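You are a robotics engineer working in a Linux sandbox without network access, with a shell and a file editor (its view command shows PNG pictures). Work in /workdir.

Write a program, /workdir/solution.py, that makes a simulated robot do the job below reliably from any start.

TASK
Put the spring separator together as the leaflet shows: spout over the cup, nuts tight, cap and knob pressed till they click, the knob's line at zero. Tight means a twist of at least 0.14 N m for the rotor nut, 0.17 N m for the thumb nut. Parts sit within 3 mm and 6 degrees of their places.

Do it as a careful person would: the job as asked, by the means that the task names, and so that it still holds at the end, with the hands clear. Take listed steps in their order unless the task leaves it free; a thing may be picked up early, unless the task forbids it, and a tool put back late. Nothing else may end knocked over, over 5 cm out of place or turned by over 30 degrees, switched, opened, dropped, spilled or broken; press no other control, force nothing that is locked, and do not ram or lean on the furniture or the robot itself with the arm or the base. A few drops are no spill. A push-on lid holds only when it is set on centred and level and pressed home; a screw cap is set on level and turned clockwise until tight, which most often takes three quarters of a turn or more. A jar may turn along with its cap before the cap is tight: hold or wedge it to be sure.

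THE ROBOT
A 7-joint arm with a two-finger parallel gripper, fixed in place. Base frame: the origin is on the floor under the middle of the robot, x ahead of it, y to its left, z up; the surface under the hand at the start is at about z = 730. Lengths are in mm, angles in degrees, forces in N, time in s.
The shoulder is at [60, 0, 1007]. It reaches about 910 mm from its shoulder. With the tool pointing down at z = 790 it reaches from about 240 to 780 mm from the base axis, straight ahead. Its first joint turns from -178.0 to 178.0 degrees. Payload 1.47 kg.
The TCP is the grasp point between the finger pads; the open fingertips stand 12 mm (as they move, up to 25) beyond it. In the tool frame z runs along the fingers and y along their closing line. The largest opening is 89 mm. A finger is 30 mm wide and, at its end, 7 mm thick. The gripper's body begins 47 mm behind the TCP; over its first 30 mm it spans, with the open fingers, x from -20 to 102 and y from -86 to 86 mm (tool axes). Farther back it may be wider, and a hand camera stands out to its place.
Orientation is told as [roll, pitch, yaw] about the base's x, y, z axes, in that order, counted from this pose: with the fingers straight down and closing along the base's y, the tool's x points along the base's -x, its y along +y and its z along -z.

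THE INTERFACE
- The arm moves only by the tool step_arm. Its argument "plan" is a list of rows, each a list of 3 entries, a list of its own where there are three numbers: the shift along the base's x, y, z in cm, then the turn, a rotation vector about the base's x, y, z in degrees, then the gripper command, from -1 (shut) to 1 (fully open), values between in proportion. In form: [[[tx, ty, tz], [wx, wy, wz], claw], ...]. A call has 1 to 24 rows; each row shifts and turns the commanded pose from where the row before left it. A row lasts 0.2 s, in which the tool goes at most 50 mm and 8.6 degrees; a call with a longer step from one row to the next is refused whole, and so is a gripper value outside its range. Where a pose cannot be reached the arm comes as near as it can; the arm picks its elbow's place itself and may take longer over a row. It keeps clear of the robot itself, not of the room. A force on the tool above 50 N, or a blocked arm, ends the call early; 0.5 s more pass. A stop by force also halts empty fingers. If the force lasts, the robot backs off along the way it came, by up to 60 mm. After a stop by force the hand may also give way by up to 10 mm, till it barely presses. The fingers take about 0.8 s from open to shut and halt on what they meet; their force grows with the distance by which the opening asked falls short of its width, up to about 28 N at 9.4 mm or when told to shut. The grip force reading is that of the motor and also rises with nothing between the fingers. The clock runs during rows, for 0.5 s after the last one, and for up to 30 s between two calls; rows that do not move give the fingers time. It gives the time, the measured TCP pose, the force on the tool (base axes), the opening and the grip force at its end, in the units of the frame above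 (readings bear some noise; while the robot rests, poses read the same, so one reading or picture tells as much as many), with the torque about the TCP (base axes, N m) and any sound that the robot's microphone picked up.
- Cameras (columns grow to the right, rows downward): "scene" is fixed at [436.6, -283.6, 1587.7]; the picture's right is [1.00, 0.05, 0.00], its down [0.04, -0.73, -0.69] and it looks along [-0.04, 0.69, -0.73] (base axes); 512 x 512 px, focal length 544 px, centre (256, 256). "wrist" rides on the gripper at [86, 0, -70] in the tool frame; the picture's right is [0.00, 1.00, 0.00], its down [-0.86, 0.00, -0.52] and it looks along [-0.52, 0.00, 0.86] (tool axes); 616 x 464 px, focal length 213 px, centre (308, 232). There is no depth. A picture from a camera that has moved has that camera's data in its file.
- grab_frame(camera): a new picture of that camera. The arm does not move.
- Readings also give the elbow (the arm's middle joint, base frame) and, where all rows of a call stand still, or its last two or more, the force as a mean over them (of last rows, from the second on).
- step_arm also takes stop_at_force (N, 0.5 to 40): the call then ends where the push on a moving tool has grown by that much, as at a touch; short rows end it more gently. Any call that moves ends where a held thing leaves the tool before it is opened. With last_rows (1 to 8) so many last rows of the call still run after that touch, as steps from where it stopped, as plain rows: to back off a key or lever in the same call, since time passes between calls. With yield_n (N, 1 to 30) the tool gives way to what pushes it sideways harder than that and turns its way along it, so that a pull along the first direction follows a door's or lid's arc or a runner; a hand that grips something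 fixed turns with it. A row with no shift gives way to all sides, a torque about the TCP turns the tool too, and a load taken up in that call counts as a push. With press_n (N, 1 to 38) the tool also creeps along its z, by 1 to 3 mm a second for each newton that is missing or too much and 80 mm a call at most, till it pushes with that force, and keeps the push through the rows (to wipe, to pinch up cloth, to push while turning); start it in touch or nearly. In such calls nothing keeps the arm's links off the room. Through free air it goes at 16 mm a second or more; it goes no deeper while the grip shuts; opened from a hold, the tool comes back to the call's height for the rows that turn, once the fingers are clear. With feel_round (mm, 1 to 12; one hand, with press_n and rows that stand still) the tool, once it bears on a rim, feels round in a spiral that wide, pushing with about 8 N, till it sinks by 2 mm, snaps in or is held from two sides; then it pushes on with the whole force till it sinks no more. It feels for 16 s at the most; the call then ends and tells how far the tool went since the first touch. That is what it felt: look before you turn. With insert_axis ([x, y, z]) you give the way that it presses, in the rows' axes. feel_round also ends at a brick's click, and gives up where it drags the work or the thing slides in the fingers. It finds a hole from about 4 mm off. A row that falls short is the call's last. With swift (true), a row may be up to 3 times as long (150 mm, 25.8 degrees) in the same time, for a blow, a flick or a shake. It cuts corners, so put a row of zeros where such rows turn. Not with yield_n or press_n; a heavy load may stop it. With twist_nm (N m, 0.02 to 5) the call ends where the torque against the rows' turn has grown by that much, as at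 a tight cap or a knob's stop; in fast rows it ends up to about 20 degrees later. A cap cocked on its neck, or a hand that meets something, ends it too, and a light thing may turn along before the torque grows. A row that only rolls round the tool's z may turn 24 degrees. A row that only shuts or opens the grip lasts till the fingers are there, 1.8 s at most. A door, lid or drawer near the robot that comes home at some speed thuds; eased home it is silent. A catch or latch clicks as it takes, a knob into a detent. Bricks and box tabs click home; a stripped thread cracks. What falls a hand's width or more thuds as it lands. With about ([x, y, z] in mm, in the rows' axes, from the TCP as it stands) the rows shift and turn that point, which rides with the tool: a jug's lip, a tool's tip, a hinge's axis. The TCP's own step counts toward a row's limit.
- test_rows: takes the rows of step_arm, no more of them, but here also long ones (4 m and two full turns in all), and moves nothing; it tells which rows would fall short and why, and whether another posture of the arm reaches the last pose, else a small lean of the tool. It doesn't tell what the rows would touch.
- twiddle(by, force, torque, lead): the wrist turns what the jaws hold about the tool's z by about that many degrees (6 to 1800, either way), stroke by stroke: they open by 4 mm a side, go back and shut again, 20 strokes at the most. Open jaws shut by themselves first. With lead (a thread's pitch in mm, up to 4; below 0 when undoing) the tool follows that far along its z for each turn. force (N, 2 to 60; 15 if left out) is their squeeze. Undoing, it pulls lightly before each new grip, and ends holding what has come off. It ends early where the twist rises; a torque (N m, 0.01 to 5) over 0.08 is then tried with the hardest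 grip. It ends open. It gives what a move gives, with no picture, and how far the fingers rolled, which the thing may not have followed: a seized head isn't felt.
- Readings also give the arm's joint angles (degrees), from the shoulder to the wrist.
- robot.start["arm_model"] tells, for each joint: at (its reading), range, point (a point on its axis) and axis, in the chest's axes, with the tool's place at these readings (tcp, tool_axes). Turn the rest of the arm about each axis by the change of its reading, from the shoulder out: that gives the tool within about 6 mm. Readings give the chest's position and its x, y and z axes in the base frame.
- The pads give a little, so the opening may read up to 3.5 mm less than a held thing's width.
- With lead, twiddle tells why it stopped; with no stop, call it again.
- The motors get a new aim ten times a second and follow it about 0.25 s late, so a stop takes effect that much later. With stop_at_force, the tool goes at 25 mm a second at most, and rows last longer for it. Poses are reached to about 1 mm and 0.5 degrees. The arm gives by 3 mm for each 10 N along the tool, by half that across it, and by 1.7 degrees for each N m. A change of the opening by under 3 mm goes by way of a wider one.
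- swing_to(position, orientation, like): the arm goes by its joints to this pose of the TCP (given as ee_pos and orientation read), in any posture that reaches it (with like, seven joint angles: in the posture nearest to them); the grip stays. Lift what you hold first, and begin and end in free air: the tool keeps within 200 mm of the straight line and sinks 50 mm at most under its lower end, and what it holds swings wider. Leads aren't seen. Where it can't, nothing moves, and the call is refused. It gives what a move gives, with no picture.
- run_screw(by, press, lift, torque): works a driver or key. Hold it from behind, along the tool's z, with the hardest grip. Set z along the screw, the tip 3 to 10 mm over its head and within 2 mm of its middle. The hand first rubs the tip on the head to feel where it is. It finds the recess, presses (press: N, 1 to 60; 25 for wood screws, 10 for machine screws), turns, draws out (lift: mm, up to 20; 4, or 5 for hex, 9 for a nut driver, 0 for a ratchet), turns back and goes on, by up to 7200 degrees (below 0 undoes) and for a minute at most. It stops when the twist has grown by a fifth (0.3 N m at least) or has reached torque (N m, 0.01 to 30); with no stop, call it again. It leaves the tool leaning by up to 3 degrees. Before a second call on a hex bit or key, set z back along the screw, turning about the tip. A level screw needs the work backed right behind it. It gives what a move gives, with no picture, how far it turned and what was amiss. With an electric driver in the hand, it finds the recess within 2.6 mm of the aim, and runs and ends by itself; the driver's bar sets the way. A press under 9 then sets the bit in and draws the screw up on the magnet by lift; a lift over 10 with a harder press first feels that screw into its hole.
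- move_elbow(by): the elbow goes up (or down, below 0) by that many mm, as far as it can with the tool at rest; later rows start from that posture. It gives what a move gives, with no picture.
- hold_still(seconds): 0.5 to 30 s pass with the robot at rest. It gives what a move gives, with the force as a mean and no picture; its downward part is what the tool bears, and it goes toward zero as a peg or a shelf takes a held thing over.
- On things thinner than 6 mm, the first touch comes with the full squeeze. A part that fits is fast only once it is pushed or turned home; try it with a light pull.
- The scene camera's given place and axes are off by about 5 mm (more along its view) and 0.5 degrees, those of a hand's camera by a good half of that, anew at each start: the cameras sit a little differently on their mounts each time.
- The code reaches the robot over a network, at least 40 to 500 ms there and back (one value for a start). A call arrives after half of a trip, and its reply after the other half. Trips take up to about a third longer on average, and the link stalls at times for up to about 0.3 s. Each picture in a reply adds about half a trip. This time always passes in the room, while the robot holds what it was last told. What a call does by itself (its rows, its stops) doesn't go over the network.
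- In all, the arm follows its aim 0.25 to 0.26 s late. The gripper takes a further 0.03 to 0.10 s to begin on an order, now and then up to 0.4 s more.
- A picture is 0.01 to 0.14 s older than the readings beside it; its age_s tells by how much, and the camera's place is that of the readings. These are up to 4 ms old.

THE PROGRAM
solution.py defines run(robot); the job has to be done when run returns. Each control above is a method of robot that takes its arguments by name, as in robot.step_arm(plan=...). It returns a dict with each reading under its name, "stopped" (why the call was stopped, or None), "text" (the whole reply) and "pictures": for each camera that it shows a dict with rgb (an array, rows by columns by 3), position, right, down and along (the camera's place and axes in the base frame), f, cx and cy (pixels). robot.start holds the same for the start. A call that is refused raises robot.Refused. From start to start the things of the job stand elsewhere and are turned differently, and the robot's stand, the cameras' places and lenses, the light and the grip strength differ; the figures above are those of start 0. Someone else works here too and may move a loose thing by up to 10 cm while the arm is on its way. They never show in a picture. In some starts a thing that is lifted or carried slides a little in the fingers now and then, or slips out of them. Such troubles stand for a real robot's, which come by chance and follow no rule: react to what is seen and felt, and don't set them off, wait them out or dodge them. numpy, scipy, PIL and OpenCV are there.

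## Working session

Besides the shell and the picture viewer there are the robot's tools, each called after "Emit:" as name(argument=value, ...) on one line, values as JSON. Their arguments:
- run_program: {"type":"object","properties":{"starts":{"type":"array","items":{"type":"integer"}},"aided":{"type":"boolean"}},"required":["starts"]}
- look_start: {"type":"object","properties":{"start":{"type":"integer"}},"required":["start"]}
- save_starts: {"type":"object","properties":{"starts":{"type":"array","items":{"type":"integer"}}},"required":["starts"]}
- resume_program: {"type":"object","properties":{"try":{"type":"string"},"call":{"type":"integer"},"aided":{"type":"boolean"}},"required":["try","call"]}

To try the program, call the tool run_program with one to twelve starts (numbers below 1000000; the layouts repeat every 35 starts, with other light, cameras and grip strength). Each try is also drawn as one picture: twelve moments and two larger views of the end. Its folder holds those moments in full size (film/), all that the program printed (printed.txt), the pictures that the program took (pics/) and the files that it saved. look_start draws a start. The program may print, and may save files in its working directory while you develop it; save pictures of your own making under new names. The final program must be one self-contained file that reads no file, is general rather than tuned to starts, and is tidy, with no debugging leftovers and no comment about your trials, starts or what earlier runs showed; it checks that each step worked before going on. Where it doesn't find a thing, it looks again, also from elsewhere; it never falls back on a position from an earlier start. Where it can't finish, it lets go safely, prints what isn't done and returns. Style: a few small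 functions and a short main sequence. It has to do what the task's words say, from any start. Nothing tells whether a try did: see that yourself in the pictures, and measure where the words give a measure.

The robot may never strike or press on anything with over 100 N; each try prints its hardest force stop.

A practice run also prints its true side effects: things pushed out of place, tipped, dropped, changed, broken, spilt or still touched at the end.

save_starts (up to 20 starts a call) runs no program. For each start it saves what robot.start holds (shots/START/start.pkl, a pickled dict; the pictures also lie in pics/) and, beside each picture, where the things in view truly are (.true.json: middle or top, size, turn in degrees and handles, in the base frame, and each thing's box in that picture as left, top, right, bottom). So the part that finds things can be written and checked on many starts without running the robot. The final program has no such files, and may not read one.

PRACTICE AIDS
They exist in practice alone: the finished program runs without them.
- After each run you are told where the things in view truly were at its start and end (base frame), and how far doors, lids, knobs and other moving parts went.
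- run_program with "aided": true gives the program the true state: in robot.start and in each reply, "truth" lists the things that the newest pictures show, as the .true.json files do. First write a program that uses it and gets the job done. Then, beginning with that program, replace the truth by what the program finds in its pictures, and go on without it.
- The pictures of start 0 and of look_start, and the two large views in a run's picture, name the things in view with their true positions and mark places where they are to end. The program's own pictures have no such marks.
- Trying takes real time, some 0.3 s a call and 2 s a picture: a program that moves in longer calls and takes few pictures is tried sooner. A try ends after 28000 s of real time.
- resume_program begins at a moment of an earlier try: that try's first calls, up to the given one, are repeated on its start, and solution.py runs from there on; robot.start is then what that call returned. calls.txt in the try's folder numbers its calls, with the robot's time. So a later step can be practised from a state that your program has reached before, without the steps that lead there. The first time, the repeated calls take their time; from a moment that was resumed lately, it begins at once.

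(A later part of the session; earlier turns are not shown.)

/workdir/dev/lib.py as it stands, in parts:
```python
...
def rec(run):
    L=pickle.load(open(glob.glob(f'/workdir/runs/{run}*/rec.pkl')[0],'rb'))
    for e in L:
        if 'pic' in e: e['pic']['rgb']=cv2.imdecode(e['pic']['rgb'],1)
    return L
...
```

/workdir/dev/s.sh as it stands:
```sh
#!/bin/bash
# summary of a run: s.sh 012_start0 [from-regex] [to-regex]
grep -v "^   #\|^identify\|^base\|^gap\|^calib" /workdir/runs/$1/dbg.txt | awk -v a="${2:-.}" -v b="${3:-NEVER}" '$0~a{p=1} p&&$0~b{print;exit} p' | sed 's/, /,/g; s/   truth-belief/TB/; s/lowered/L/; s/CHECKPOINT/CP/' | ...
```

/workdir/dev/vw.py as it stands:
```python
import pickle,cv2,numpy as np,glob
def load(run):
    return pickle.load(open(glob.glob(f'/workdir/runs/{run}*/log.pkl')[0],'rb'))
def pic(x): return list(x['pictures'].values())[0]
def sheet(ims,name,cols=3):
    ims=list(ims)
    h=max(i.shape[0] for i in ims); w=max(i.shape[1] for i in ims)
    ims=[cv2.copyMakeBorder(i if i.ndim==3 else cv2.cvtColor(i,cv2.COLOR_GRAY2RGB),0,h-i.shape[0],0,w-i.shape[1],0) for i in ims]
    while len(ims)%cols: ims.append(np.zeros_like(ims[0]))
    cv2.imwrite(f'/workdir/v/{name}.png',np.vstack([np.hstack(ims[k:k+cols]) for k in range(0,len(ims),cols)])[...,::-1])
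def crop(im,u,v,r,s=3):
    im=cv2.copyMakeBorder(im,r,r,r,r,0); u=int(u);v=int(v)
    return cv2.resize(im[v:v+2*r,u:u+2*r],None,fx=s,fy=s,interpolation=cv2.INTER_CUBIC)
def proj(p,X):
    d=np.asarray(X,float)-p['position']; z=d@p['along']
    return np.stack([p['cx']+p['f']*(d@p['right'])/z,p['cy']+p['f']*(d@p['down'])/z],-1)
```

```bash
cd /workdir; awk '/#613 /{p=1} p' runs/012_start0/dbg.txt | cut -c1-150 | head -120 | grep -v "^twist" | awk 'NR%1==0' | sed -E 's/ j3=.*//' | head -100; cd dev; python3 - <<'E'
from lib import *
L=rec('012_start0')
for e in L:
    if 'pic' in e and e['n']>480:
        print(e['n'],[(t['name'],t['centre'],t['tilt'],t['foot_top_z']) for t in e['truth'] if t['name'] in('drum lid',)],[(t['centre'],t['tilt']) for t in e['truth'] if t['name']=='thumb nut' and t['centre'][2]>860])
E
```

```text
   #613 1  t1248.8 p[355.1, 571.8, 900.6] y-106 F[-2.7, 1.38, 3.54] M[-0.17, -0.19, 0.12] g23.7/27.8
   #614 1  t1249.6 p[355.0, 571.8, 900.6] y-106 F[-2.6, 1.54, 3.07] M[-0.21, -0.28, 0.16] g23.7/28.0
   #615 1  t1250.5 p[355.2, 571.8, 900.4] y-112 F[-3.2, 1.1, 4.5] M[-0.25, -0.21, 0.15] g23.7/28.3
   #616 1  t1251.3 p[355.2, 571.8, 900.4] y-112 F[-3.62, 0.32, 4.48] M[-0.28, -0.22, 0.16] g23.7/28.1
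   #617 1  t1252.1 p[355.2, 571.8, 900.4] y-112 F[-3.25, 0.87, 4.7] M[-0.18, -0.3, 0.07] g23.7/28.1
   #618 1  t1252.9 p[355.3, 571.8, 900.4] y-118 F[-4.3, 0.0, 4.6] M[-0.07, -0.15, 0.08] g23.7/28.3
   #619 1  t1253.7 p[355.3, 571.8, 900.3] y-118 F[-3.52, -0.03, 4.35] M[-0.07, -0.19, 0.01] g23.7/28.0
   #620 1  t1254.7 p[355.3, 571.9, 900.3] y-118 F[-3.61, 0.16, 4.38] M[-0.04, -0.08, -0.01] g23.7/28.0
   #621 18 {'twist_nm': 0.1} t1256.3 p[355.5, 571.6, 900.3] y-148 F[-2.6, 1.1, -0.4] M[-0.09, -0.14, -0.01] g23.7/27.8
   #622 1  t1258.1 p[355.4, 572.1, 900.7] y-148 F[-0.56, 0.92, 0.59] M[-0.05, -0.05, -0.02] g31.4/0.7
   #623 11  t1260.9 p[354.6, 571.0, 900.4] y-65 F[-1.0, -1.1, 3.7] M[-0.03, -0.06, 0.03] g30.9/0.1
   #624 1  t1261.9 p[355.1, 571.2, 900.4] y-65 F[0.81, 0.3, 2.93] M[-0.03, -0.1, 0.04] g24.4/28.3
   #625 1  t1262.7 p[355.0, 571.3, 900.4] y-71 F[0.8, -0.1, 4.0] M[-0.13, -0.37, 0.28] g24.4/27.9
   #626 1  t1263.5 p[355.0, 571.3, 900.4] y-71 F[0.89, -0.66, 4.48] M[-0.1, -0.35, 0.21] g24.4/28.0
   #627 1  t1264.3 p[355.0, 571.3, 900.4] y-71 F[0.61, -0.36, 4.26] M[-0.11, -0.39, 0.18] g24.4/28.4
   #628 1  t1265.1 p[355.0, 571.5, 900.6] y-76 F[-0.9, -0.5, 5.2] M[-0.12, -0.45, 0.23] g24.4/27.7
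   #629 1  t1266.0 p[355.0, 571.5, 900.6] y-76 F[-0.63, -1.2, 4.91] M[-0.08, -0.39, 0.2] g24.4/28.1
   #630 1  t1266.8 p[355.0, 571.5, 900.6] y-76 F[-0.45, -1.38, 4.52] M[-0.17, -0.42, 0.19] g24.4/27.7
   #631 1  t1267.6 p[354.9, 571.8, 900.9] y-82 F[-0.2, -1.3, 5.0] M[-0.11, -0.31, 0.16] g24.4/27.6
   #632 1  t1268.4 p[354.9, 571.8, 900.9] y-82 F[-0.56, -0.41, 4.69] M[-0.06, -0.25, 0.08] g24.4/27.8
   #633 1  t1269.2 p[354.9, 571.8, 900.9] y-82 F[-0.64, -0.51, 5.21] M[-0.08, -0.25, 0.04] g24.4/28.1
   #634 1  t1270.0 p[355.0, 571.9, 901.0] y-88 F[0.1, -1.9, 6.6] M[-0.16, -0.19, 0.12] g24.4/27.5
   #635 1  t1270.8 p[355.0, 571.9, 901.0] y-88 F[-0.56, -2.22, 7.84] M[-0.15, -0.21, 0.04] g24.4/28.0
   #636 1  t1271.7 p[355.0, 571.9, 901.0] y-88 F[-0.82, -2.26, 7.51] M[-0.11, -0.21, 0.02] g24.4/27.7
   #637 1  t1272.5 p[355.1, 571.9, 901.0] y-94 F[-0.5, 0.1, 7.7] M[-0.12, -0.25, 0.14] g24.4/28.0
   #638 1  t1273.3 p[355.1, 571.9, 901.0] y-94 F[-0.23, 0.55, 7.06] M[-0.11, -0.26, 0.09] g24.4/27.8
   #639 1  t1274.1 p[355.1, 571.9, 901.0] y-94 F[-0.2, 0.39, 7.22] M[-0.03, -0.21, 0.01] g24.4/27.5
   #640 1  t1274.9 p[355.1, 571.9, 901.0] y-100 F[-0.5, -0.5, 8.4] M[-0.14, -0.18, 0.14] g24.4/27.8
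   #641 1  t1275.8 p[355.2, 571.9, 901.0] y-100 F[-0.52, -0.17, 7.99] M[-0.07, -0.15, 0.1] g24.4/27.9
   #642 1  t1276.6 p[355.2, 571.9, 901.0] y-100 F[-0.47, 0.26, 8.4] M[-0.12, -0.18, 0.08] g24.4/27.7
   #643 1  t1277.4 p[355.2, 571.9, 901.0] y-106 F[0.8, 0.9, 7.8] M[-0.11, -0.27, 0.17] g24.4/28.1
   #644 1  t1278.2 p[355.2, 571.9, 901.0] y-106 F[1.27, 1.38, 8.34] M[-0.1, -0.15, 0.12] g24.4/28.1
   #645 1  t1279.0 p[355.2, 571.9, 901.0] y-106 F[1.28, 0.56, 8.16] M[-0.1, -0.16, 0.11] g24.4/28.0
   #646 1  t1279.8 p[355.3, 571.9, 901.0] y-112 F[1.6, 3.1, 9.2] M[-0.14, -0.16, 0.13] g24.4/27.7
   #647 1  t1280.7 p[355.3, 571.9, 901.0] y-112 F[1.32, 2.93, 8.9] M[-0.12, -0.15, 0.08] g24.4/28.5
   #648 1  t1281.5 p[355.3, 571.9, 901.0] y-112 F[1.59, 3.1, 8.86] M[-0.06, -0.2, 0.06] g24.4/28.2
   #649 1  t1282.3 p[355.4, 571.9, 901.0] y-118 F[0.4, 1.6, 9.1] M[0.09, -0.07, 0.02] g24.4/28.1
   #650 1  t1283.1 p[355.4, 571.9, 901.0] y-118 F[1.08, 2.44, 8.32] M[0.03, -0.04, 0.0] g24.4/27.9
   #651 1  t1283.9 p[355.4, 571.9, 901.0] y-118 F[1.52, 2.3, 8.61] M[0.0, -0.07, 0.02] g24.4/28.2
   #652 18 {'twist_nm': 0.1} t1286.0 p[356.0, 571.6, 900.9] y-150 F[0.3, 0.5, 2.3] M[-0.05, -0.08, 0.03] g24.4/27.8
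   #653 1  t1287.0 p[355.5, 571.6, 901.1] y-150 F[-0.41, 0.88, 1.38] M[0.01, -0.01, 0.0] g31.1/0.1
   #654 11  t1289.8 p[354.9, 570.7, 900.6] y-65 F[0.7, -1.4, 3.5] M[-0.07, -0.09, -0.02] g31.8/0.0
   #655 1  t1291.0 p[355.2, 570.7, 900.9] y-66 F[0.28, -0.03, 3.56] M[-0.01, 0.03, -0.04] g24.2/28.0
   #656 1  t1291.9 p[355.0, 571.3, 900.9] y-71 F[0.6, -1.9, 4.6] M[-0.07, -0.09, 0.16] g24.2/28.0
   #657 1  t1292.7 p[355.0, 571.3, 900.9] y-71 F[-0.07, -1.45, 4.61] M[-0.04, -0.21, 0.1] g24.2/27.8
   #658 1  t1293.5 p[355.0, 571.3, 900.9] y-71 F[-0.03, -1.56, 4.44] M[-0.01, -0.19, 0.1] g24.2/28.1
   #659 1  t1294.4 p[354.6, 572.1, 900.8] y-77 F[-0.7, 0.1, 4.2] M[-0.06, -0.13, 0.16] g23.9/27.9
   #660 1  t1295.2 p[354.6, 572.1, 900.8] y-77 F[-0.22, 0.64, 4.28] M[-0.01, -0.13, 0.13] g23.9/27.8
   #661 1  t1296.0 p[354.6, 572.1, 900.8] y-77 F[0.1, 0.68, 4.62] M[-0.09, -0.02, 0.09] g23.9/28.3
   #662 1  t1296.8 p[354.9, 572.5, 901.1] y-83 F[-0.1, 1.2, 5.0] M[-0.03, -0.22, 0.13] g23.6/27.7
   #663 1  t1297.6 p[354.9, 572.4, 901.1] y-83 F[0.14, 1.33, 5.02] M[-0.06, -0.16, 0.07] g23.6/27.4
   #664 1  t1298.4 p[354.9, 572.4, 901.1] y-83 F[-0.16, 1.44, 5.29] M[-0.04, -0.21, 0.07] g23.6/28.0
   #665 1  t1299.2 p[354.9, 572.5, 901.2] y-89 F[0.9, 3.0, 6.2] M[-0.15, -0.14, 0.21] g23.6/27.9
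   #666 1  t1300.1 p[354.9, 572.5, 901.2] y-89 F[0.81, 3.13, 6.42] M[-0.01, -0.31, 0.12] g23.6/27.7
   #667 1  t1300.9 p[354.9, 572.5, 901.2] y-89 F[0.82, 3.15, 6.32] M[-0.1, -0.19, 0.07] g23.6/28.3
   #668 1  t1301.9 p[355.0, 572.6, 901.2] y-94 F[1.4, 3.4, 5.6] M[-0.08, -0.12, 0.22] g23.6/27.6
   #669 1  t1302.7 p[355.0, 572.6, 901.2] y-95 F[0.35, 2.44, 5.92] M[-0.09, -0.21, 0.14] g23.6/27.8
   #670 1  t1303.5 p[355.0, 572.6, 901.2] y-95 F[0.19, 2.73, 6.08] M[-0.03, -0.2, 0.09] g23.6/27.9
   #671 1  t1304.4 p[355.2, 572.6, 901.3] y-100 F[1.0, 4.6, 6.5] M[-0.12, -0.3, 0.2] g23.6/28.0
   #672 1  t1305.2 p[355.3, 572.6, 901.3] y-100 F[1.05, 4.3, 7.06] M[-0.08, -0.29, 0.14] g23.6/27.3
   #673 1  t1306.0 p[355.3, 572.6, 901.3] y-100 F[0.59, 4.53, 7.28] M[-0.03, -0.23, 0.13] g23.6/27.3
   #674 1  t1306.8 p[355.4, 572.6, 901.3] y-107 F[2.2, 3.5, 8.7] M[0.07, -0.07, 0.06] g23.6/27.9
   #675 1  t1307.7 p[355.4, 572.6, 901.3] y-107 F[1.97, 3.72, 8.11] M[0.06, -0.15, 0.05] g23.6/28.2
   #676 1  t1308.5 p[355.4, 572.6, 901.3] y-107 F[1.81, 4.28, 7.46] M[0.03, -0.14, 0.01] g23.6/27.4
   #677 20 {'twist_nm': 0.1} t1310.0 p[355.5, 571.5, 900.5] y-130 F[-0.1, 0.6, 1.2] M[-0.09, 0.02, 0.02] g24.5/28.2
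   #678 1  t1311.8 p[357.0, 571.9, 901.4] y-130 F[-0.33, 0.59, 1.17] M[-0.02, 0.0, -0.01] g31.4/0.0
   #679 8  t1314.0 p[356.1, 571.9, 900.8] y-66 F[-0.5, -0.5, 1.7] M[-0.01, -0.09, -0.02] g31.4/0.1
   #680 1  t1315.0 p[354.8, 571.4, 900.7] y-66 F[-1.96, -1.67, 2.8] M[-0.06, 0.08, 0.02] g23.9/28.0
   #681 1  t1315.8 p[354.7, 571.6, 900.9] y-71 F[-1.8, -1.1, 3.2] M[-0.02, -0.19, 0.21] g23.9/28.2
   #682 1  t1316.6 p[354.7, 571.6, 900.9] y-71 F[-2.47, -1.46, 2.88] M[-0.04, -0.21, 0.14] g23.9/28.1
   #683 1  t1317.5 p[354.7, 571.6, 900.9] y-71 F[-2.26, -1.28, 3.26] M[-0.04, -0.05, 0.07] g23.9/27.8
   #684 1  t1318.3 p[355.0, 572.4, 901.2] y-77 F[-1.6, 1.9, 2.2] M[-0.01, -0.08, 0.29] g24.4/27.6
   #685 1  t1319.1 p[355.0, 572.3, 901.2] y-77 F[-2.17, 0.82, 3.64] M[-0.06, 0.04, 0.24] g24.4/27.6
   #686 1  t1319.9 p[355.0, 572.3, 901.2] y-77 F[-1.83, 0.49, 3.59] M[-0.02, -0.05, 0.23] g24.4/28.4
   #687 1  t1321.4 p[354.9, 572.3, 901.5] y-77 F[-0.71, 0.08, 0.86] M[-0.03, 0.0, 0.03] g36.5/0.0
   #688 9 {'stop_at_force': 5} t1323.8 p[355.9, 571.2, 933.5] y-78 F[-0.1, -0.22, -0.08] M[-0.02, -0.01, 0.0] g36.5/0.1
   #689 picture
SEATED thumb nut [0.09, 0.16, -1.92] -0.0 0.55 0.66 80
   TRUTH-seat [0.27, -0.28, -2.0] yaw  tilt 0 0.0
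CHECKPOINT 13 call 689
PLAN thumb nut 0.0 0.0 24.6 45.0 1.46 24.49
   #690 1  t1325.3 p[355.9, 571.2, 933.4] y-78 F[-0.07, 0.44, -0.1] M[-0.05, -0.01, -0.03] g36.5/0.0
   #691 15  t1328.9 p[508.1, 424.7, 934.5] y-135 F[-0.27, -0.17, 0.0] M[0.01, -0.01, 0.02] g36.5/0.1
   #692 picture
see thumb nut [0.36, 0.64] 0.0 0.66 0.65 80
   #693 24 {'stop_at_force': 5} t1334.5 p[507.7, 424.1, 814.2] y-135 F[1.1, 0.4, 0.0] M[0.0, -0.01, -0.01] g36.5/0.1
   #694 9 {'stop_at_force': 5} t1337.0 p[507.6, 424.3, 779.6] y-135 F[-0.04, 0.25, 0.28] M[0.03, -0.03, -0.03] g36.5/0.0
   #695 picture
see thumb nut [-0.21, -0.03] 0.0 0.63 0.65 80
   #696 7 {'stop_at_force': 5} t1339.2 p[507.1, 424.7, 758.0] y-135 F[0.07, 0.01, -0.11] M[0.02, 0.0, -0.02] g36.5/0.1
   #697 1  t1340.2 p[507.1, 424.7, 758.0] y-135 F[-0.21, 0.1, 0.02] M[-0.01, -0.03, -0.01] g24.2/28.0
gap 24.2 24.6
   #698 picture
   #699 5 {'stop_at_force': 10} t1342.0 p[507.1, 424.9, 769.8] y-135 F[0.31, -0.06, -0.13] M[0.02, 0.01, 0.02] g24.2/28.2
   #700 19  t1346.4 p[451.3, 474.8, 938.0] y-105 F[-0.17, 0.13, -0.34] M[0.03, -0.04, 0.0] g24.2/27.0
   #701 picture
slide [-0.18, -0.12] 0.59 50
   truth-belief [-0.17, 0.08, -0.26] yaw  tilt 1 0.2
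base [-0.23, 0.08] -0.19 0.36 138
481 [('drum lid', [661.0, 378.0, 744.0], 0, [730.0, 759.0])] []
485 [('drum lid', [661.0, 378.0, 744.0], 0, [730.0, 759.0])] []
488 [('drum lid', [661.0, 378.0, 744.0], 0, [730.0, 759.0])] []
491 [('drum lid', [661.0, 378.0, 745.0], 0, [730.0, 759.0])] []
494 [('drum lid', [403.0, 524.0, 908.0], 0, [893.0, 923.0])] []
496 [('drum lid', [403.0, 524.0, 905.0], 0, [890.0, 920.0])] []
502 [('drum lid', [403.0, 524.0, 877.0], 0, [863.0, 892.0])] []
505 [('drum lid', [403.0, 524.0, 877.0], 0, [863.0, 892.0])] []
508 [('drum lid', [403.0, 524.0, 877.0], 0, [863.0, 892.0])] []
511 [('drum lid', [403.0, 524.0, 877.0], 0, [863.0, 892.0])] []
514 [('drum lid', [403.0, 524.0, 877.0], 0, [863.0, 892.0])] [([354.0, 571.0, 917.0], 1)]
516 [('drum lid', [403.0, 524.0, 877.0], 0, [863.0, 892.0])] [([355.0, 571.0, 902.0], 1)]
689 [('drum lid', [400.0, 526.0, 892.0], 16, [856.0, 927.0])] [([355.0, 571.0, 880.0], 0)]
692 [('drum lid', [400.0, 526.0, 892.0], 16, [856.0, 927.0])] [([355.0, 571.0, 880.0], 0)]
695 [('drum lid', [400.0, 526.0, 892.0], 16, [856.0, 927.0])] [([355.0, 571.0, 880.0], 0)]
698 [('drum lid', [400.0, 526.0, 892.0], 16, [856.0, 927.0])] [([355.0, 571.0, 880.0], 0)]
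701 [('drum lid', [400.0, 526.0, 892.0], 16, [856.0, 927.0])] [([355.0, 571.0, 880.0], 0), ([451.0, 475.0, 918.0], 1)]
705 [('drum lid', [400.0, 526.0, 891.0], 16, [856.0, 926.0])] [([355.0, 571.0, 880.0], 0), ([507.0, 425.0, 917.0], 1)]
708 [('drum lid', [400.0, 526.0, 891.0], 16, [856.0, 926.0])] [([355.0, 571.0, 880.0], 0)]
714 [('drum lid', [400.0, 526.0, 891.0], 16, [856.0, 926.0])] [([355.0, 571.0, 880.0], 0)]
716 [('drum lid', [400.0, 526.0, 891.0], 16, [856.0, 926.0])] [([355.0, 571.0, 880.0], 0)]
719 [('drum lid', [400.0, 526.0, 891.0], 16, [856.0, 926.0])] [([355.0, 571.0, 880.0], 0)]
721 [('drum lid', [400.0, 526.0, 891.0], 16, [856.0, 926.0])] [([355.0, 571.0, 880.0], 0)]
725 [('drum lid', [400.0, 526.0, 891.0], 16, [856.0, 926.0])] [([355.0, 571.0, 880.0], 0)]
727 [('drum lid', [400.0, 526.0, 891.0], 16, [856.0, 926.0])] [([355.0, 571.0, 880.0], 0)]
730 [('drum lid', [400.0, 526.0, 891.0], 16, [856.0, 926.0])] [([355.0, 571.0, 880.0], 0)]
733 [('drum lid', [400.0, 526.0, 891.0], 16, [856.0, 926.0])] [([355.0, 571.0, 880.0], 0)]
736 [('drum lid', [400.0, 526.0, 891.0], 16, [856.0, 926.0])] [([355.0, 571.0, 880.0], 0)]
739 [('drum lid', [400.0, 526.0, 891.0], 16, [856.0, 926.0])] [([355.0, 571.0, 880.0], 0), ([451.0, 474.0, 919.0], 1)]
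743 [('drum lid', [400.0, 526.0, 891.0], 15, [856.0, 926.0])] [([355.0, 571.0, 880.0], 0), ([507.0, 425.0, 918.0], 1)]
746 [('drum lid', [400.0, 526.0, 891.0], 15, [856.0, 926.0])] [([355.0, 571.0, 880.0], 0)]
752 [('drum lid', [400.0, 526.0, 891.0], 15, [856.0, 926.0])] [([355.0, 571.0, 880.0], 0)]
754 [('drum lid', [400.0, 526.0, 891.0], 15, [856.0, 926.0])] [([355.0, 571.0, 880.0], 0)]
757 [('drum lid', [400.0, 526.0, 891.0], 15, [856.0, 926.0])] [([355.0, 571.0, 880.0], 0)]
759 [('drum lid', [400.0, 526.0, 891.0], 15, [856.0, 926.0])] [([355.0, 571.0, 880.0], 0)]
763 [('drum lid', [400.0, 526.0, 891.0], 15, [856.0, 926.0])] [([355.0, 571.0, 880.0], 0)]
765 [('drum lid', [400.0, 526.0, 891.0], 15, [856.0, 926.0])] [([355.0, 571.0, 880.0], 0)]
768 [('drum lid', [400.0, 526.0, 891.0], 15, [856.0, 926.0])] [([355.0, 571.0, 880.0], 0)]
771 [('drum lid', [400.0, 526.0, 891.0], 15, [856.0, 926.0])] [([355.0, 571.0, 880.0], 0)]
774 [('drum lid', [400.0, 526.0, 891.0], 15, [856.0, 926.0])] [([355.0, 571.0, 880.0], 0)]
777 [('drum lid', [400.0, 526.0, 891.0], 15, [856.0, 926.0])] [([355.0, 571.0, 880.0], 0), ([450.0, 475.0, 918.0], 0)]
782 [('drum lid', [400.0, 526.0, 891.0], 15, [856.0, 926.0])] [([355.0, 571.0, 880.0], 0), ([508.0, 425.0, 917.0], 0)]
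785 [('drum lid', [400.0, 526.0, 891.0], 15, [856.0, 926.0])] [([355.0, 571.0, 880.0], 0)]
791 [('drum lid', [400.0, 526.0, 891.0], 15, [856.0, 926.0])] [([355.0, 571.0, 880.0], 0)]
```

```bash
cd /workdir/dev; python3 - <<'E'
from lib import *
L=rec('012_start34')
last=None
for e in L:
    if 'pic' in e and e['n']>380:
        s=([(t['centre'],t['tilt'],t['foot_top_z']) for t in e['truth'] if t['name'] in('drum lid',)],[(t['centre'],t['tilt'],t['foot_top_z']) for t in e['truth'] if t['name']=='thumb nut' and t['centre'][2]>860])
        if s!=last: print(e['n'],*s)
        last=s
print(L[-1].get('truth',[None])[0] if L[-1].get('truth') else None)
E
cd ..; grep -n "CHECKPOINT" runs/012_start34/dbg.txt | tr '\n' ' '; awk '/CHECKPOINT 12/{p=1} /CHECKPOINT 13/{exit} p' runs/012_start34/dbg.txt | grep "twist_nm\|^twist" | sed -E "s/ j3=[-0-9]+//; s/\{'twist_nm': 0.1\}//; s/: the torque grew.*//" | awk '{ if ($1=="twist") printf "%s ", $2; else if ($2>2) printf "\n%s\n", $0 }' | cut -c1-140 | head -90
```

```text
381 [([704.0, 451.0, 744.0], 0, [730.0, 759.0])] []
421 [([704.0, 451.0, 745.0], 0, [730.0, 759.0])] []
424 [([473.0, 523.0, 909.0], 0, [894.0, 924.0])] []
426 [([473.0, 523.0, 905.0], 0, [891.0, 920.0])] []
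431 [([474.0, 523.0, 877.0], 0, [863.0, 892.0])] []
446 [([474.0, 523.0, 877.0], 0, [863.0, 892.0])] [([427.0, 570.0, 918.0], 0, [910.0, 926.0])]
448 [([474.0, 523.0, 877.0], 0, [863.0, 892.0])] [([427.0, 571.0, 903.0], 0, [895.0, 911.0])]
758 [([472.0, 524.0, 882.0], 4, [861.0, 902.0])] [([425.0, 572.0, 882.0], 0, [874.0, 890.0])]
762 [([473.0, 523.0, 881.0], 4, [861.0, 901.0])] [([425.0, 572.0, 882.0], 0, [874.0, 890.0])]
772 [([473.0, 523.0, 881.0], 4, [861.0, 901.0])] [([522.0, 474.0, 919.0], 0, [911.0, 927.0]), ([425.0, 572.0, 882.0], 0, [874.0, 890.0])]
774 [([473.0, 523.0, 881.0], 4, [861.0, 901.0])] [([521.0, 475.0, 904.0], 0, [896.0, 912.0]), ([425.0, 572.0, 882.0], 0, [874.0, 890.0])]
1297 [([473.0, 522.0, 877.0], 0, [863.0, 892.0])] [([521.0, 475.0, 882.0], 0, [874.0, 890.0]), ([425.0, 571.0, 882.0], 0, [874.0, 890.0])]
{'name': 'spacer ring', 'centre': [473.0, 523.0, 788.0], 'size': [27.0, 27.0, 10.0], 'yaw': -112.0, 'tilt': 0, 'foot_top_z': [783.0, 793.0]}
49:CHECKPOINT 0 call 28 84:CHECKPOINT 1 call 49 168:CHECKPOINT 2 call 93 203:CHECKPOINT 3 call 114 237:CHECKPOINT 4 call 134 420:CHECKPOINT 5 call 284 455:CHECKPOINT 6 call 304 489:CHECKPOINT 7 call 324 532:CHECKPOINT 8 call 349 566:CHECKPOINT 9 call 369 604:CHECKPOINT 10 call 390 641:CHECKPOINT 11 call 410 676:CHECKPOINT 12 call 431 1079:CHECKPOINT 13 call 758 1755:CHECKPOINT 14 call 1297 1789:CHECKPOINT 15 call 1317 1827:CHECKPOINT 16 call 1340 
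   #451 22  t922.9 p[425.6, 570.6, 906.3] y90 F[-1.1, 3.3, -1.9] M[0.02, -0.01, 0.04] g24.2/27.5 

   #456 24  t936.8 p[425.5, 571.5, 907.2] y98 F[-0.9, 5.4, 0.3] M[0.19, -0.05, 0.05] g24.4/28.7 

   #462 24  t951.7 p[425.6, 572.0, 906.2] y98 F[-1.6, 3.4, 0.3] M[0.26, -0.15, 0.03] g24.0/27.5 

   #468 24  t967.1 p[425.5, 571.9, 905.6] y98 F[-1.6, 4.9, 0.4] M[0.07, -0.03, -0.01] g24.2/28.2 

   #474 24  t982.3 p[425.2, 573.1, 904.2] y98 F[2.3, 9.2, -0.9] M[0.2, -0.06, 0.02] g24.5/28.2 

   #480 24  t997.9 p[425.0, 574.9, 904.0] y99 F[4.8, 13.5, 0.3] M[0.12, -0.05, 0.07] g23.9/27.4 

   #486 24  t1013.8 p[424.8, 575.4, 903.4] y98 F[1.8, 9.4, 0.4] M[0.23, 0.14, 0.02] g24.1/27.8 

   #492 24  t1029.9 p[424.8, 575.7, 902.6] y99 F[3.4, 10.2, -0.4] M[0.28, -0.13, 0.03] g23.8/27.8 

   #498 24  t1046.3 p[424.8, 575.7, 902.0] y98 F[2.4, 9.8, -0.9] M[0.13, 0.22, 0.03] g23.6/27.8 

   #504 24  t1063.8 p[424.7, 576.4, 902.0] y99 F[4.6, 14.8, -0.5] M[0.21, -0.06, 0.04] g24.0/28.1 

   #510 24  t1080.9 p[424.4, 575.0, 901.5] y98 F[3.5, 14.2, 0.3] M[0.13, -0.04, 0.03] g24.2/27.5 

   #516 24  t1096.7 p[424.3, 575.1, 900.0] y99 F[3.2, 11.1, 0.5] M[0.14, 0.01, 0.04] g23.3/28.2 

   #522 24  t1111.9 p[424.3, 574.8, 900.6] y99 F[0.1, 9.1, 0.5] M[0.11, 0.13, 0.05] g23.4/27.8 

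   #528 24  t1122.7 p[426.1, 566.6, 899.5] y-78 F[0.8, 0.1, 1.2] M[-0.01, -0.03, -0.05] g24.3/28.3 stopped in row 3
0.09 0.04 0.01 0.06 
   #545 24  t1146.9 p[425.4, 572.0, 899.4] y-116 F[-0.7, 2.4, 0.4] M[-0.01, 0.0, 0.03] g24.4/27.2 stopped in row 23
0.05 0.05 0.02 0.01 
   #561 22  t1162.4 p[424.8, 571.6, 899.3] y-96 F[-0.5, 1.8, 1.2] M[-0.06, -0.06, 0.04] g23.6/27.9 stopped in row 2
0.03 0.05 0.05 0.04 
   #577 22  t1177.9 p[425.0, 571.3, 899.3] y-98 F[0.6, 1.5, 1.4] M[0.01, -0.09, 0.02] g23.8/27.9 stopped in row 2
0.04 0.06 0.01 0.03 
   #593 22  t1193.0 p[425.0, 571.4, 899.3] y-94 F[0.8, -0.4, 0.2] M[0.02, 0.06, 0.06] g23.5/27.8 stopped in row 2
0.02 0.02 0.03 0.06 -0.01 
   #612 21  t1210.3 p[425.1, 571.5, 899.3] y-102 F[0.1, 2.0, 0.6] M[-0.05, -0.14, -0.01] g24.1/27.9 stopped in row 2
0.07 0.06 0.03 0.02 
   #628 22  t1225.7 p[425.0, 571.1, 899.3] y-94 F[0.4, 1.2, 1.2] M[-0.05, 0.02, -0.02] g24.0/28.0 stopped in row 2
0.06 0.07 0.01 0.01 
   #644 22  t1241.6 p[424.9, 572.0, 899.1] y-110 F[1.1, -0.3, 1.6] M[0.02, 0.12, 0.01] g24.2/27.8 stopped in row 3
0.03 0.04 0.03 0.08 0.1 0.06 
   #666 21  t1262.3 p[424.9, 571.4, 899.2] y-105 F[1.0, 0.8, 1.0] M[-0.12, -0.15, -0.02] g23.7/27.8 stopped in row 2
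0.05 0.05 0.05 0.07 0.06 
   #685 21  t1280.2 p[424.9, 571.3, 899.2] y-102 F[2.2, -0.1, 1.5] M[0.06, 0.11, 0.0] g24.3/27.5 stopped in row 2
0.13 0.1 0.12 0.14 0.12 0.12 0.18 0.22 0.24 0.23 0.19 
   #722 17  t1313.7 p[425.7, 571.9, 899.4] y-144 F[-0.9, 0.5, 0.1] M[-0.07, -0.17, 0.03] g24.1/28.2 stopped in row 3
0.14 0.13 0.13 0.15 0.16 0.19 0.21 0.23 0.25 0.32 
```

```bash
cd /workdir; dev/s.sh 012_start11 | sed -E 's/(twist [-0-9.]+ [-0-9.]+ \| ){3,}/TW... /g' | cut -c1-900;  awk '/CHECKPOINT 4/{p=1} p' runs/012_start11/dbg.txt | head -24 | cut -c1-170;  awk '/CHECKPOINT 4/{p=1} p' runs/012_start11/dbg.txt | grep "twist_nm\|^twist" | sed -E "s/ j3=[-0-9]+//; s/\{'twist_nm': 0.1\}//; s/: the torque grew.*//" | awk '{ if ($1=="twist") printf "%s ", $2; else if ($2>2) printf "\n%s\n", $0 }' | grep -v "^$" | cut -c1-140 | head -60
```

```text
CP 0 call 25 | 
PLAN knob 0.0 0.0 24.2 -0.0 -48.5 -86.92 | see knob [-0.26,0.42] -0.6 0.69 0.75 84 | see knob [0.38,-0.22] 0.07 0.69 0.75 83 | slide [0.04,-0.25] 0.69 52 | TB [-0.65,-0.64,0.14] yaw -0.9 tilt 0 0.2 | slide [-0.02,-0.11] 0.64 53 | TB [-0.23,-0.75,0.13] yaw -1.0 tilt 0 0.2 | L 0.14 [0.46,-0.11] | 
SEATED knob [-0.04,0.32,1.1] -2.36 0.62 0.75 84 |    TRUTH-seat [-0.47,-0.04,1.0] yaw -1.0 tilt 0 0.0 | CP 1 call 47 | 
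PLAN cup 0.0 0.0 54 30.0 -3.81 -2.55 | see cup [0.15,0.04] 0.0 0.67 0.64 151 | see cup [0.01,-0.12] 0.0 0.67 0.64 154 | slide [0.07,-0.03] 0.63 113 | TB [-0.61,-0.19,0.77] yaw  tilt 0 0.2 | slide [0.09,-0.06] 0.67 113 | TB [-0.11,0.05,-0.16] yaw  tilt 0 0.2 | L -0.43 [0.14,-0.38] | 
SEATED cup [0.6,0.94,0.59] 0.0 0.73 0.64 150 |    TRUTH-seat [-0.57,0.33,0.0] yaw  tilt 0 0.0 | CP 2 call 68 | 
PLAN spacer 4.0 0.0 27.2 60.0 -5.73 42.8 | see spacer [0.03,0.09] 0.0 0.71 0.72 104 | see spacer [0.06,0.25] 0.0 0.63 0.72 102 | slide [-0.02,-0.3] 0.56 76 | TB [-0.18,-0.48,-0.78] yaw  tilt 1 0.5 | slide [-0.17,-0.03] 0.53 74 | TB [-0.83,0.09,-0.58] yaw  tilt 0 0.1 | L 0.24 [-0.45,-0.81] | 
SEATED spacer [-0.12,-0.19,0.02] -0.0 0.71 0.72 78 |    TRUTH-seat [0.21,-0.76,0.0] yaw  tilt 0 0.0 | CP 3 call 89 | 
PLAN rotor 4.0 0.0 25 45.0 26.42 42.8 | see rotor [-0.13,-0.34] -0.01 0.75 0.72 370 | see rotor [-0.0,0.09] -0.07 0.65 0.72 300 | slide [-0.06,-0.06] 0.56 191 | TB [0.17,0.84,-2.03] yaw -0.2 tilt 2 2.4 | slide [-0.01,0.02] 0.56 191 | TB [0.6,0.31,0.25] yaw -0.2 tilt 0 0.0 | L -0.35 [0.16,-0.12] | 
SEATED rotor [0.47,0.53,0.53] 0.14 0.69 0.72 310 |    TRUTH-seat [-0.5,-0.05,0.0] yaw -0.0 tilt 0 0.0 | CP 4 call 109 | 
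PLAN rotor nut 4.0 0.0 23.8 75.0 -0.27 27.8 | see rotor nut [-0.24,0.47] 0.0 0.6 0.6 84 | see rotor nut [0.17,-0.09] 0.0 0.69 0.6 84 | 
TROUBLE the rotor nut does not come up | 
PLAN rotor nut 4.0 0.0 23.8 75.0 -0.13 27.8 | see rotor nut [-0.09,0.28] 0.0 0.62 0.62 84 | see rotor nut [-0.28,0.02] 0.0 0.67 0.62 85 | slide [-0.09,-0.12] 0.73 54 | TB [-0.67,0.16,0.08] yaw  tilt 1 0.5 | slide [-0.01,0.01] 0.79 53 | TB [-0.05,0.54,-0.11] yaw  tilt 0 0.0 | L 0.44 [0.77,-0.19] | range 55.0 -120.0 | TW... 
TROUBLE it does not get tight | 
TROUBLE no rotor nut is to be seen | real 1681.49 cpu 100.78 | 
CHECKPOINT 4 call 109
PLAN rotor nut 4.0 0.0 23.8 75.0 -0.27 27.8
   #110 1  t257.6 p[544.4, 524.7, 869.0] y-90 F[-0.22, 0.03, 0.18] M[-0.02, 0.02, 0.03] g35.1/0.0 j3=11 
   #111 16  t261.5 p[202.9, 543.2, 930.3] y-105 F[-0.19, -0.05, 0.21] M[-0.01, -0.02, 0.03] g35.1/0.0 j3=18 
   #112 picture
see rotor nut [-0.24, 0.47] 0.0 0.6 0.6 84
   #113 24 {'stop_at_force': 5} t267.2 p[202.8, 541.3, 811.9] y-105 F[0.0, 0.1, 0.1] M[-0.02, -0.02, 0.0] g35.1/0.1 j3=16 
   #114 7 {'stop_at_force': 5} t269.3 p[201.7, 541.9, 787.5] y-105 F[0.16, 0.15, -0.29] M[-0.04, 0.02, 0.01] g35.1/0.0 j3=15 
   #115 picture
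see rotor nut [0.17, -0.09] 0.0 0.69 0.6 84
   #116 7 {'stop_at_force': 5} t271.7 p[202.5, 541.9, 763.7] y-105 F[0.13, -0.24, 0.16] M[-0.01, -0.02, -0.02] g35.1/0.0 j3=14 
   #117 1  t272.8 p[202.6, 542.1, 764.0] y-105 F[0.15, -0.07, 1.25] M[0.0, 0.03, 0.02] g23.3/22.5 j3=14 
gap 23.3 23.8
   #118 picture
   #119 5 {'stop_at_force': 10} t275.1 p[203.4, 542.4, 777.6] y-105 F[-0.11, -0.67, 1.86] M[0.03, -0.01, -0.01] g0.1/17.7 j3=15 stopped in row 5: FORCE
TROUBLE the rotor nut does not come up
   #120 1  t276.1 p[203.4, 542.5, 777.8] y-105 F[-0.03, -0.05, 0.01] M[0.01, 0.01, -0.03] g7.9/0.0 j3=15 
   #121 9 {'stop_at_force': 5} t278.6 p[204.0, 542.1, 812.3] y-105 F[0.17, 0.17, 0.3] M[0.01, -0.01, -0.01] g7.9/0.1 j3=16 
   #122 move_elbow {'by': 100} t279.6 p[204.0, 542.2, 812.3] y-105 F[-0.5, -0.8, -0.2] M[0.02, 0.01, -0.02] g7.9/0.1 j3=16 out of reach, approached as far as the arm can:
   #123 17  t283.6 p[499.8, 475.9, 983.1] y-133 F[0.19, -0.25, -0.02] M[-0.02, -0.01, 0.0] g7.9/0.0 j3=8 
   #124 picture
base [-0.02, -0.01] 0.02 0.67 330
base [-0.02, -0.01] 0.02 0.67 330
   #125 15  t287.7 p[352.9, 324.6, 936.5] y-132 F[0.0, -0.42, -0.11] M[0.0, -0.01, -0.02] g7.9/0.0 j3=8 
   #154 15  t355.7 p[545.5, 522.8, 859.5] y136 F[-1.8, -4.3, -2.2] M[-0.02, 0.01, 0.03] g22.7/23.1 
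   #158 22  t369.0 p[545.6, 522.3, 859.5] y135 F[0.5, -5.3, 0.7] M[-0.12, 0.04, 0.03] g22.6/23.1 
   #162 22  t381.9 p[545.3, 522.2, 859.3] y135 F[1.2, -2.1, 0.5] M[-0.13, 0.13, 0.02] g23.5/23.4 
   #166 22  t394.1 p[545.6, 521.6, 859.0] y136 F[2.1, 4.9, 0.1] M[-0.03, 0.01, -0.01] g23.6/22.9 
   #170 22  t407.5 p[545.0, 522.8, 856.8] y135 F[-3.8, -1.0, -0.8] M[0.06, -0.03, 0.03] g23.7/23.0 
   #174 22  t419.8 p[544.6, 523.1, 857.7] y136 F[-0.9, -0.4, -0.5] M[0.01, 0.0, -0.02] g23.3/23.0 
   #178 22  t432.5 p[544.8, 523.1, 857.9] y136 F[0.3, 1.0, 0.2] M[-0.01, 0.05, -0.01] g22.5/22.7 
   #182 22  t444.9 p[544.4, 523.1, 855.6] y135 F[2.7, -0.9, 0.1] M[0.01, -0.01, 0.0] g22.6/22.3 
   #186 22  t457.4 p[544.2, 523.4, 856.1] y136 F[-3.4, -0.3, 0.9] M[0.01, 0.06, 0.03] g23.2/23.2 
   #190 22  t469.8 p[544.6, 523.2, 855.9] y135 F[3.3, -1.1, 0.1] M[-0.02, 0.0, 0.01] g23.7/22.9 
   #194 22  t482.2 p[545.1, 522.2, 855.8] y136 F[2.0, -1.1, 0.6] M[0.02, -0.03, -0.01] g23.6/23.0 
   #198 22  t494.6 p[545.5, 522.5, 853.9] y135 F[-3.3, -4.8, -0.1] M[0.03, 0.05, 0.07] g23.1/23.0 
   #202 22  t506.1 p[544.4, 523.6, 856.0] y-149 F[-0.7, 0.9, 1.2] M[-0.03, -0.03, -0.11] g22.8/22.9 stopped in row 14
-0.0 0.16 0.16 0.2 0.22 0.14 0.11 0.02 
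   #230 16  t534.2 p[544.7, 523.7, 853.7] y-104 F[-1.0, 1.3, -0.5] M[0.01, 0.02, -0.04] g22.8/22.5 stopped in row 3
0.12 0.1 0.05 0.13 0.18 0.13 0.08 0.04 
   #258 16  t561.3 p[544.9, 525.5, 853.2] y-104 F[0.7, -1.0, 1.2] M[-0.03, -0.01, -0.04] g22.7/22.7 stopped in row 3
0.13 0.09 0.01 0.16 0.19 0.15 0.11 0.01 
   #286 16  t587.7 p[544.5, 523.9, 853.6] y-104 F[1.5, 3.6, -0.5] M[0.02, -0.05, 0.15] g23.1/22.2 stopped in row 3
0.16 0.08 -0.03 0.13 0.21 0.15 0.06 
   #311 17  t611.9 p[544.9, 525.0, 852.5] y-104 F[-0.3, -0.4, -0.2] M[0.0, -0.03, -0.01] g22.8/22.7 stopped in row 3
0.15 0.09 0.01 0.16 0.15 0.14 0.09 0.01 
   #339 16  t638.5 p[545.0, 525.1, 854.3] y-103 F[-1.1, -0.9, 1.2] M[-0.06, -0.08, -0.02] g22.7/22.5 stopped in row 3
0.14 0.1 -0.03 0.12 0.2 0.15 0.07 0.02 
   #367 16  t665.3 p[544.4, 524.7, 852.9] y-103 F[0.6, 0.6, -0.4] M[0.01, -0.06, -0.04] g22.8/22.6 stopped in row 3
0.13 0.09 0.03 0.16 0.2 0.14 0.08 0.0 
   #395 16  t691.9 p[544.5, 523.7, 852.0] y-103 F[-2.4, -0.3, 1.8] M[0.01, 0.08, -0.08] g22.8/22.9 stopped in row 3
0.16 0.1 0.02 0.14 0.23 0.14 0.09 0.05 
   #423 16  t718.4 p[544.5, 523.9, 852.7] y-104 F[-1.6, 0.0, 0.2] M[0.02, -0.01, -0.01] g22.7/22.9 stopped in row 3
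0.12 0.06 0.01 0.16 0.17 0.12 0.06 0.03 
   #451 16  t745.4 p[544.3, 523.9, 851.9] y-104 F[0.5, -0.4, 0.6] M[0.0, 0.01, 0.04] g22.5/22.4 stopped in row 3
0.15 0.1 0.02 0.13 0.21 0.1 0.05 
   #476 17  t770.2 p[544.4, 523.7, 852.4] y-104 F[-0.7, 0.7, -0.2] M[0.06, 0.07, 0.0] g22.9/23.1 stopped in row 4
0.11 0.1 0.02 0.17 0.13 0.12 0.05 
   #501 17  t796.5 p[544.7, 524.2, 852.9] y-104 F[-0.1, -0.4, 0.4] M[-0.02, -0.02, -0.01] g22.8/22.5 stopped in row 4
0.15 0.04 0.02 0.13 0.19 0.14 0.07 0.08 0.13 0.17 0.14 
   #538 14  t832.5 p[545.2, 524.2, 851.7] y-136 F[0.1, 1.0, -0.4] M[0.0, 0.0, -0.02] g23.1/22.7 stopped in row 5
0.14 0.05 0.01 0.12 0.22 0.13 0.08 0.04 
   #566 16  t859.7 p[544.6, 524.0, 851.6] y-103 F[-0.3, -0.4, 0.0] M[-0.03, -0.01, 0.0] g22.5/22.5 stopped in row 3
0.13 0.07 0.03 0.14 0.2 0.14 0.11 0.03 
   #594 16  t886.0 p[544.5, 524.0, 851.9] y-104 F[-0.7, 0.5, 0.2] M[0.02, 0.01, 0.0] g22.9/23.0 stopped in row 3
0.13 0.07 0.03 0.17 0.12 0.17 0.08 0.06 0.19 0.16 0.16 
   #631 14  t922.5 p[544.1, 523.4, 851.1] y-136 F[0.3, 0.9, 0.6] M[0.03, -0.05, -0.03] g23.3/22.9 stopped in row 5
0.12 0.11 -0.02 0.11 0.19 0.16 0.09 0.01 
   #659 16  t950.6 p[544.5, 524.1, 852.2] y-104 F[-0.3, 0.0, -0.5] M[-0.06, -0.03, -0.01] g22.9/22.6 stopped in row 3
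0.13 0.12 0.05 0.13 0.15 0.16 0.06 0.04 
   #687 16  t978.0 p[544.7, 524.2, 850.9] y-104 F[0.0, 0.4, 0.3] M[0.02, 0.01, -0.01] g22.8/22.6 stopped in row 3
0.15 0.01 0.05 0.11 0.21 0.12 0.07 -0.01 
   #715 16  t1005.1 p[544.5, 523.5, 851.0] y-104 F[0.2, -0.9, 0.1] M[-0.01, 0.01, -0.01] g22.9/23.0 stopped in row 3
0.14 0.1 0.01 0.12 0.19 0.14 0.07 0.02 
   #743 16  t1032.9 p[545.1, 525.5, 852.3] y-103 F[1.0, -0.3, -0.4] M[-0.02, 0.0, -0.1] g22.9/23.2 stopped in row 3
0.14 0.08 0.02 0.1 0.22 0.11 0.07 0.04 
   #771 16  t1061.2 p[544.6, 523.7, 851.2] y-104 F[0.3, 0.5, 0.1] M[0.0, -0.03, -0.01] g22.7/23.1 stopped in row 3
0.12 0.05 0.02 0.12 0.19 0.1 0.08 0.02 
   #799 16  t1089.5 p[544.6, 523.9, 851.8] y-104 F[-0.3, 0.7, 0.1] M[0.05, 0.0, -0.02] g22.7/22.6 stopped in row 3
0.15 0.08 0.05 0.16 0.2 0.11 0.04 
   #824 17  t1114.2 p[544.9, 525.1, 850.6] y-104 F[-0.3, -0.6, -1.2] M[-0.02, -0.03, -0.04] g22.6/23.0 stopped in row 3
0.14 0.08 0.07 0.09 0.18 0.14 0.11 0.06 
   #852 16  t1141.0 p[544.5, 524.1, 850.0] y-104 F[1.4, -0.7, 0.2] M[-0.04, -0.06, 0.01] g22.8/22.8 stopped in row 3
0.15 0.1 0.04 0.09 0.21 0.14 0.08 -0.08 
```

```bash
cd /workdir; awk '/CHECKPOINT 5/{p=1} p' runs/012_start2/dbg.txt | grep -n "picture\|PLAN\|TROUBLE" | tr '\n' ' '; echo; awk '/CHECKPOINT 5/{p=1} p' runs/012_start2/dbg.txt | awk '/PLAN/{k++} k==2' | head -44 | cut -c1-170; cat dev/vw.py
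```

```text
2:PLAN paddle 32.0 0.0 17.6 90.0 77.66 -7.72 5:   #246 picture 9:   #249 picture 14:   #252 picture 18:   #256 picture 24:   #258 picture 112:TROUBLE it does not go in 115:   #317 picture 121:   #320 picture 209:TROUBLE it does not go in 214:   #381 picture 219:   #384 picture 221:   #386 picture 224:   #389 picture 227:   #392 picture 229:   #394 picture 241:   #396 picture 243:   #398 picture 246:   #401 picture 249:   #404 picture 251:   #406 picture 264:   #409 picture 267:   #412 picture 270:   #415 picture 273:   #418 picture 275:   #420 picture 286:PLAN paddle 32.0 0.0 17.6 90.0 70.29 -8.22 290:   #424 picture 294:   #427 picture 299:   #430 picture 303:   #434 picture 309:   #436 picture 397:TROUBLE it does not go in 401:   #496 picture 407:   #499 picture 477:   #545 picture 
PLAN paddle 32.0 0.0 17.6 90.0 70.29 -8.22
   #421 1  t908.5 p[469.5, 246.6, 936.6] y140 F[-0.05, -0.1, -0.09] M[-0.01, -0.04, 0.0] g21.2/0.1 j3=-6 
   #422 24  t913.9 p[401.6, 351.9, 934.7] y-70 F[0.0, -1.2, 0.5] M[0.02, 0.06, 0.0] g21.2/0.0 j3=-13 
   #423 3  t915.3 p[397.7, 356.8, 934.9] y-63 F[-0.16, -0.29, 0.17] M[-0.04, -0.01, 0.02] g21.2/0.0 j3=-13 
   #424 picture
see paddle [0.01, 1.51] 4.07 0.43 0.37 44
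   #425 24 {'stop_at_force': 5} t920.9 p[397.9, 359.5, 816.9] y-59 F[0.2, -0.4, -0.1] M[-0.02, 0.01, -0.03] g21.2/0.2 j3=-15 
   #426 5 {'stop_at_force': 5} t922.6 p[397.8, 359.5, 802.3] y-59 F[0.03, 0.26, -0.12] M[0.0, -0.02, -0.03] g21.2/0.1 j3=-14 
   #427 picture
see paddle [0.1, 1.88] -2.56 0.29 0.37 41
   #428 6 {'stop_at_force': 5} t924.6 p[396.4, 360.5, 786.3] y-62 F[-0.03, 0.08, 0.11] M[0.01, 0.01, -0.04] g21.2/0.0 j3=-13 
   #429 1  t925.9 p[396.4, 360.6, 786.4] y-62 F[-0.08, 0.05, 0.28] M[-0.03, -0.02, 0.02] g18.1/28.1 j3=-13 
gap 18.1 17.6
   #430 picture
   #431 5 {'stop_at_force': 10} t927.7 p[396.9, 360.4, 798.5] y-62 F[0.04, -0.23, 0.16] M[0.0, 0.02, -0.01] g18.1/27.7 j3=-14 
   #432 move_elbow {'by': 100} t928.6 p[396.8, 360.4, 798.3] y-62 F[0.3, -1.3, -0.6] M[-0.03, -0.01, -0.01] g18.1/27.8 j3=-14 out of reach, approached as far as the arm c
   #433 18  t932.8 p[491.7, 569.9, 955.8] y-135 F[-0.13, 0.35, 0.31] M[-0.04, 0.01, 0.01] g18.1/27.6 j3=-31 
   #434 picture
slide [-3.28, 0.27] 0.53 31
refit [-4.54, 0.01, -0.56] [-0.02, -0.98, 0.13] 0.61 31
   truth-belief [0.66, 0.17, 1.8] yaw -0.6 tilt 0 0.9
base [0.53, 0.47] 0.35 0.39 196
   #435 20 {'stop_at_force': 5} t937.8 p[493.6, 572.3, 869.4] y-135 F[-0.05, 0.15, -0.06] M[0.01, 0.03, -0.03] g18.1/28.1 j3=-26 
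   #436 picture
slide [0.3, 0.02] 0.48 35
   truth-belief [0.11, -0.16, 1.98] yaw -0.6 tilt 1 0.3
base [0.66, -0.08] 0.39 0.48 166
   #437 4 {'stop_at_force': 5} t939.5 p[494.3, 572.5, 863.6] y-135 F[0.28, -0.44, -0.1] M[0.0, 0.01, -0.01] g18.1/28.0 j3=-25 
   #438 16 {'stop_at_force': 3.5} t941.4 p[494.3, 571.9, 857.7] y-135 F[0.4, 0.5, 0.5] M[0.02, -0.01, -0.01] g18.1/27.7 j3=-24 stopped in row 6: FORCE
lowered 6.15 [3.41, 0.54]
   #439 4  t942.8 p[493.7, 572.0, 858.5] y-135 F[-0.04, -0.05, 0.26] M[0.02, 0.02, 0.01] g18.1/28.3 j3=-24 
   #440 13 {'stop_at_force': 3.5} t944.4 p[493.9, 571.9, 857.9] y-135 F[-0.1, -0.2, 0.9] M[-0.01, -0.02, 0.02] g18.1/28.0 j3=-24 stopped in row 5: FORCE
lowered 6.35 [3.28, 0.26]
   #441 4  t945.9 p[493.1, 572.1, 859.4] y-135 F[-0.2, 0.14, -0.5] M[-0.02, 0.04, 0.02] g18.1/28.1 j3=-25 
   #442 13 {'stop_at_force': 3.5} t947.1 p[492.9, 572.1, 857.8] y-135 F[0.1, -0.6, 1.4] M[0.03, 0.01, 0.01] g18.1/28.0 j3=-24 stopped in row 3: FORCE
lowered 6.25 [2.75, -0.59]
   #443 4  t948.6 p[494.2, 572.7, 858.9] y-135 F[0.05, -0.04, 0.39] M[0.01, 0.01, -0.01] g18.1/27.9 j3=-25 
   #444 13 {'stop_at_force': 3.5} t950.1 p[494.4, 572.7, 857.7] y-135 F[0.4, 0.5, 1.5] M[0.01, 0.02, 0.03] g18.1/27.5 j3=-24 stopped in row 5: FORCE
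lowered 6.15 [3.94, 0.04]
   #445 4  t951.5 p[494.4, 571.7, 858.9] y-135 F[0.1, -0.11, 0.08] M[-0.03, 0.02, -0.01] g18.1/27.9 j3=-24 
   #446 13 {'stop_at_force': 3.5} t953.0 p[494.3, 571.5, 857.8] y-135 F[-0.5, 0.2, 1.3] M[-0.01, 0.01, 0.04] g18.1/27.5 j3=-24 stopped in row 4: FORCE
lowered 6.25 [3.23, 0.82]
   #447 4  t954.4 p[493.0, 572.2, 859.0] y-135 F[-0.02, -0.21, -0.33] M[-0.02, 0.01, -0.01] g18.1/28.0 j3=-24 
   #448 13 {'stop_at_force': 3.5} t956.1 p[493.1, 572.4, 857.8] y-135 F[-0.7, -0.3, 0.2] M[-0.01, -0.02, -0.01] g18.1/27.7 j3=-24 stopped in row 5: FORCE
import pickle,cv2,numpy as np,glob
def load(run):
    return pickle.load(open(glob.glob(f'/workdir/runs/{run}*/log.pkl')[0],'rb'))
def pic(x): return list(x['pictures'].values())[0]
def sheet(ims,name,cols=3):
    ims=list(ims)
    h=max(i.shape[0] for i in ims); w=max(i.shape[1] for i in ims)
    ims=[cv2.copyMakeBorder(i if i.ndim==3 else cv2.cvtColor(i,cv2.COLOR_GRAY2RGB),0,h-i.shape[0],0,w-i.shape[1],0) for i in ims]
    while len(ims)%cols: ims.append(np.zeros_like(ims[0]))
    cv2.imwrite(f'/workdir/v/{name}.png',np.vstack([np.hstack(ims[k:k+cols]) for k in range(0,len(ims),cols)])[...,::-1])
def crop(im,u,v,r,s=3):
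    im=cv2.copyMakeBorder(im,r,r,r,r,0); u=int(u);v=int(v)
    return cv2.resize(im[v:v+2*r,u:u+2*r],None,fx=s,fy=s,interpolation=cv2.INTER_CUBIC)
def proj(p,X):
    d=np.asarray(X,float)-p['position']; z=d@p['along']
    return np.stack([p['cx']+p['f']*(d@p['right'])/z,p['cy']+p['f']*(d@p['down'])/z],-1)
```

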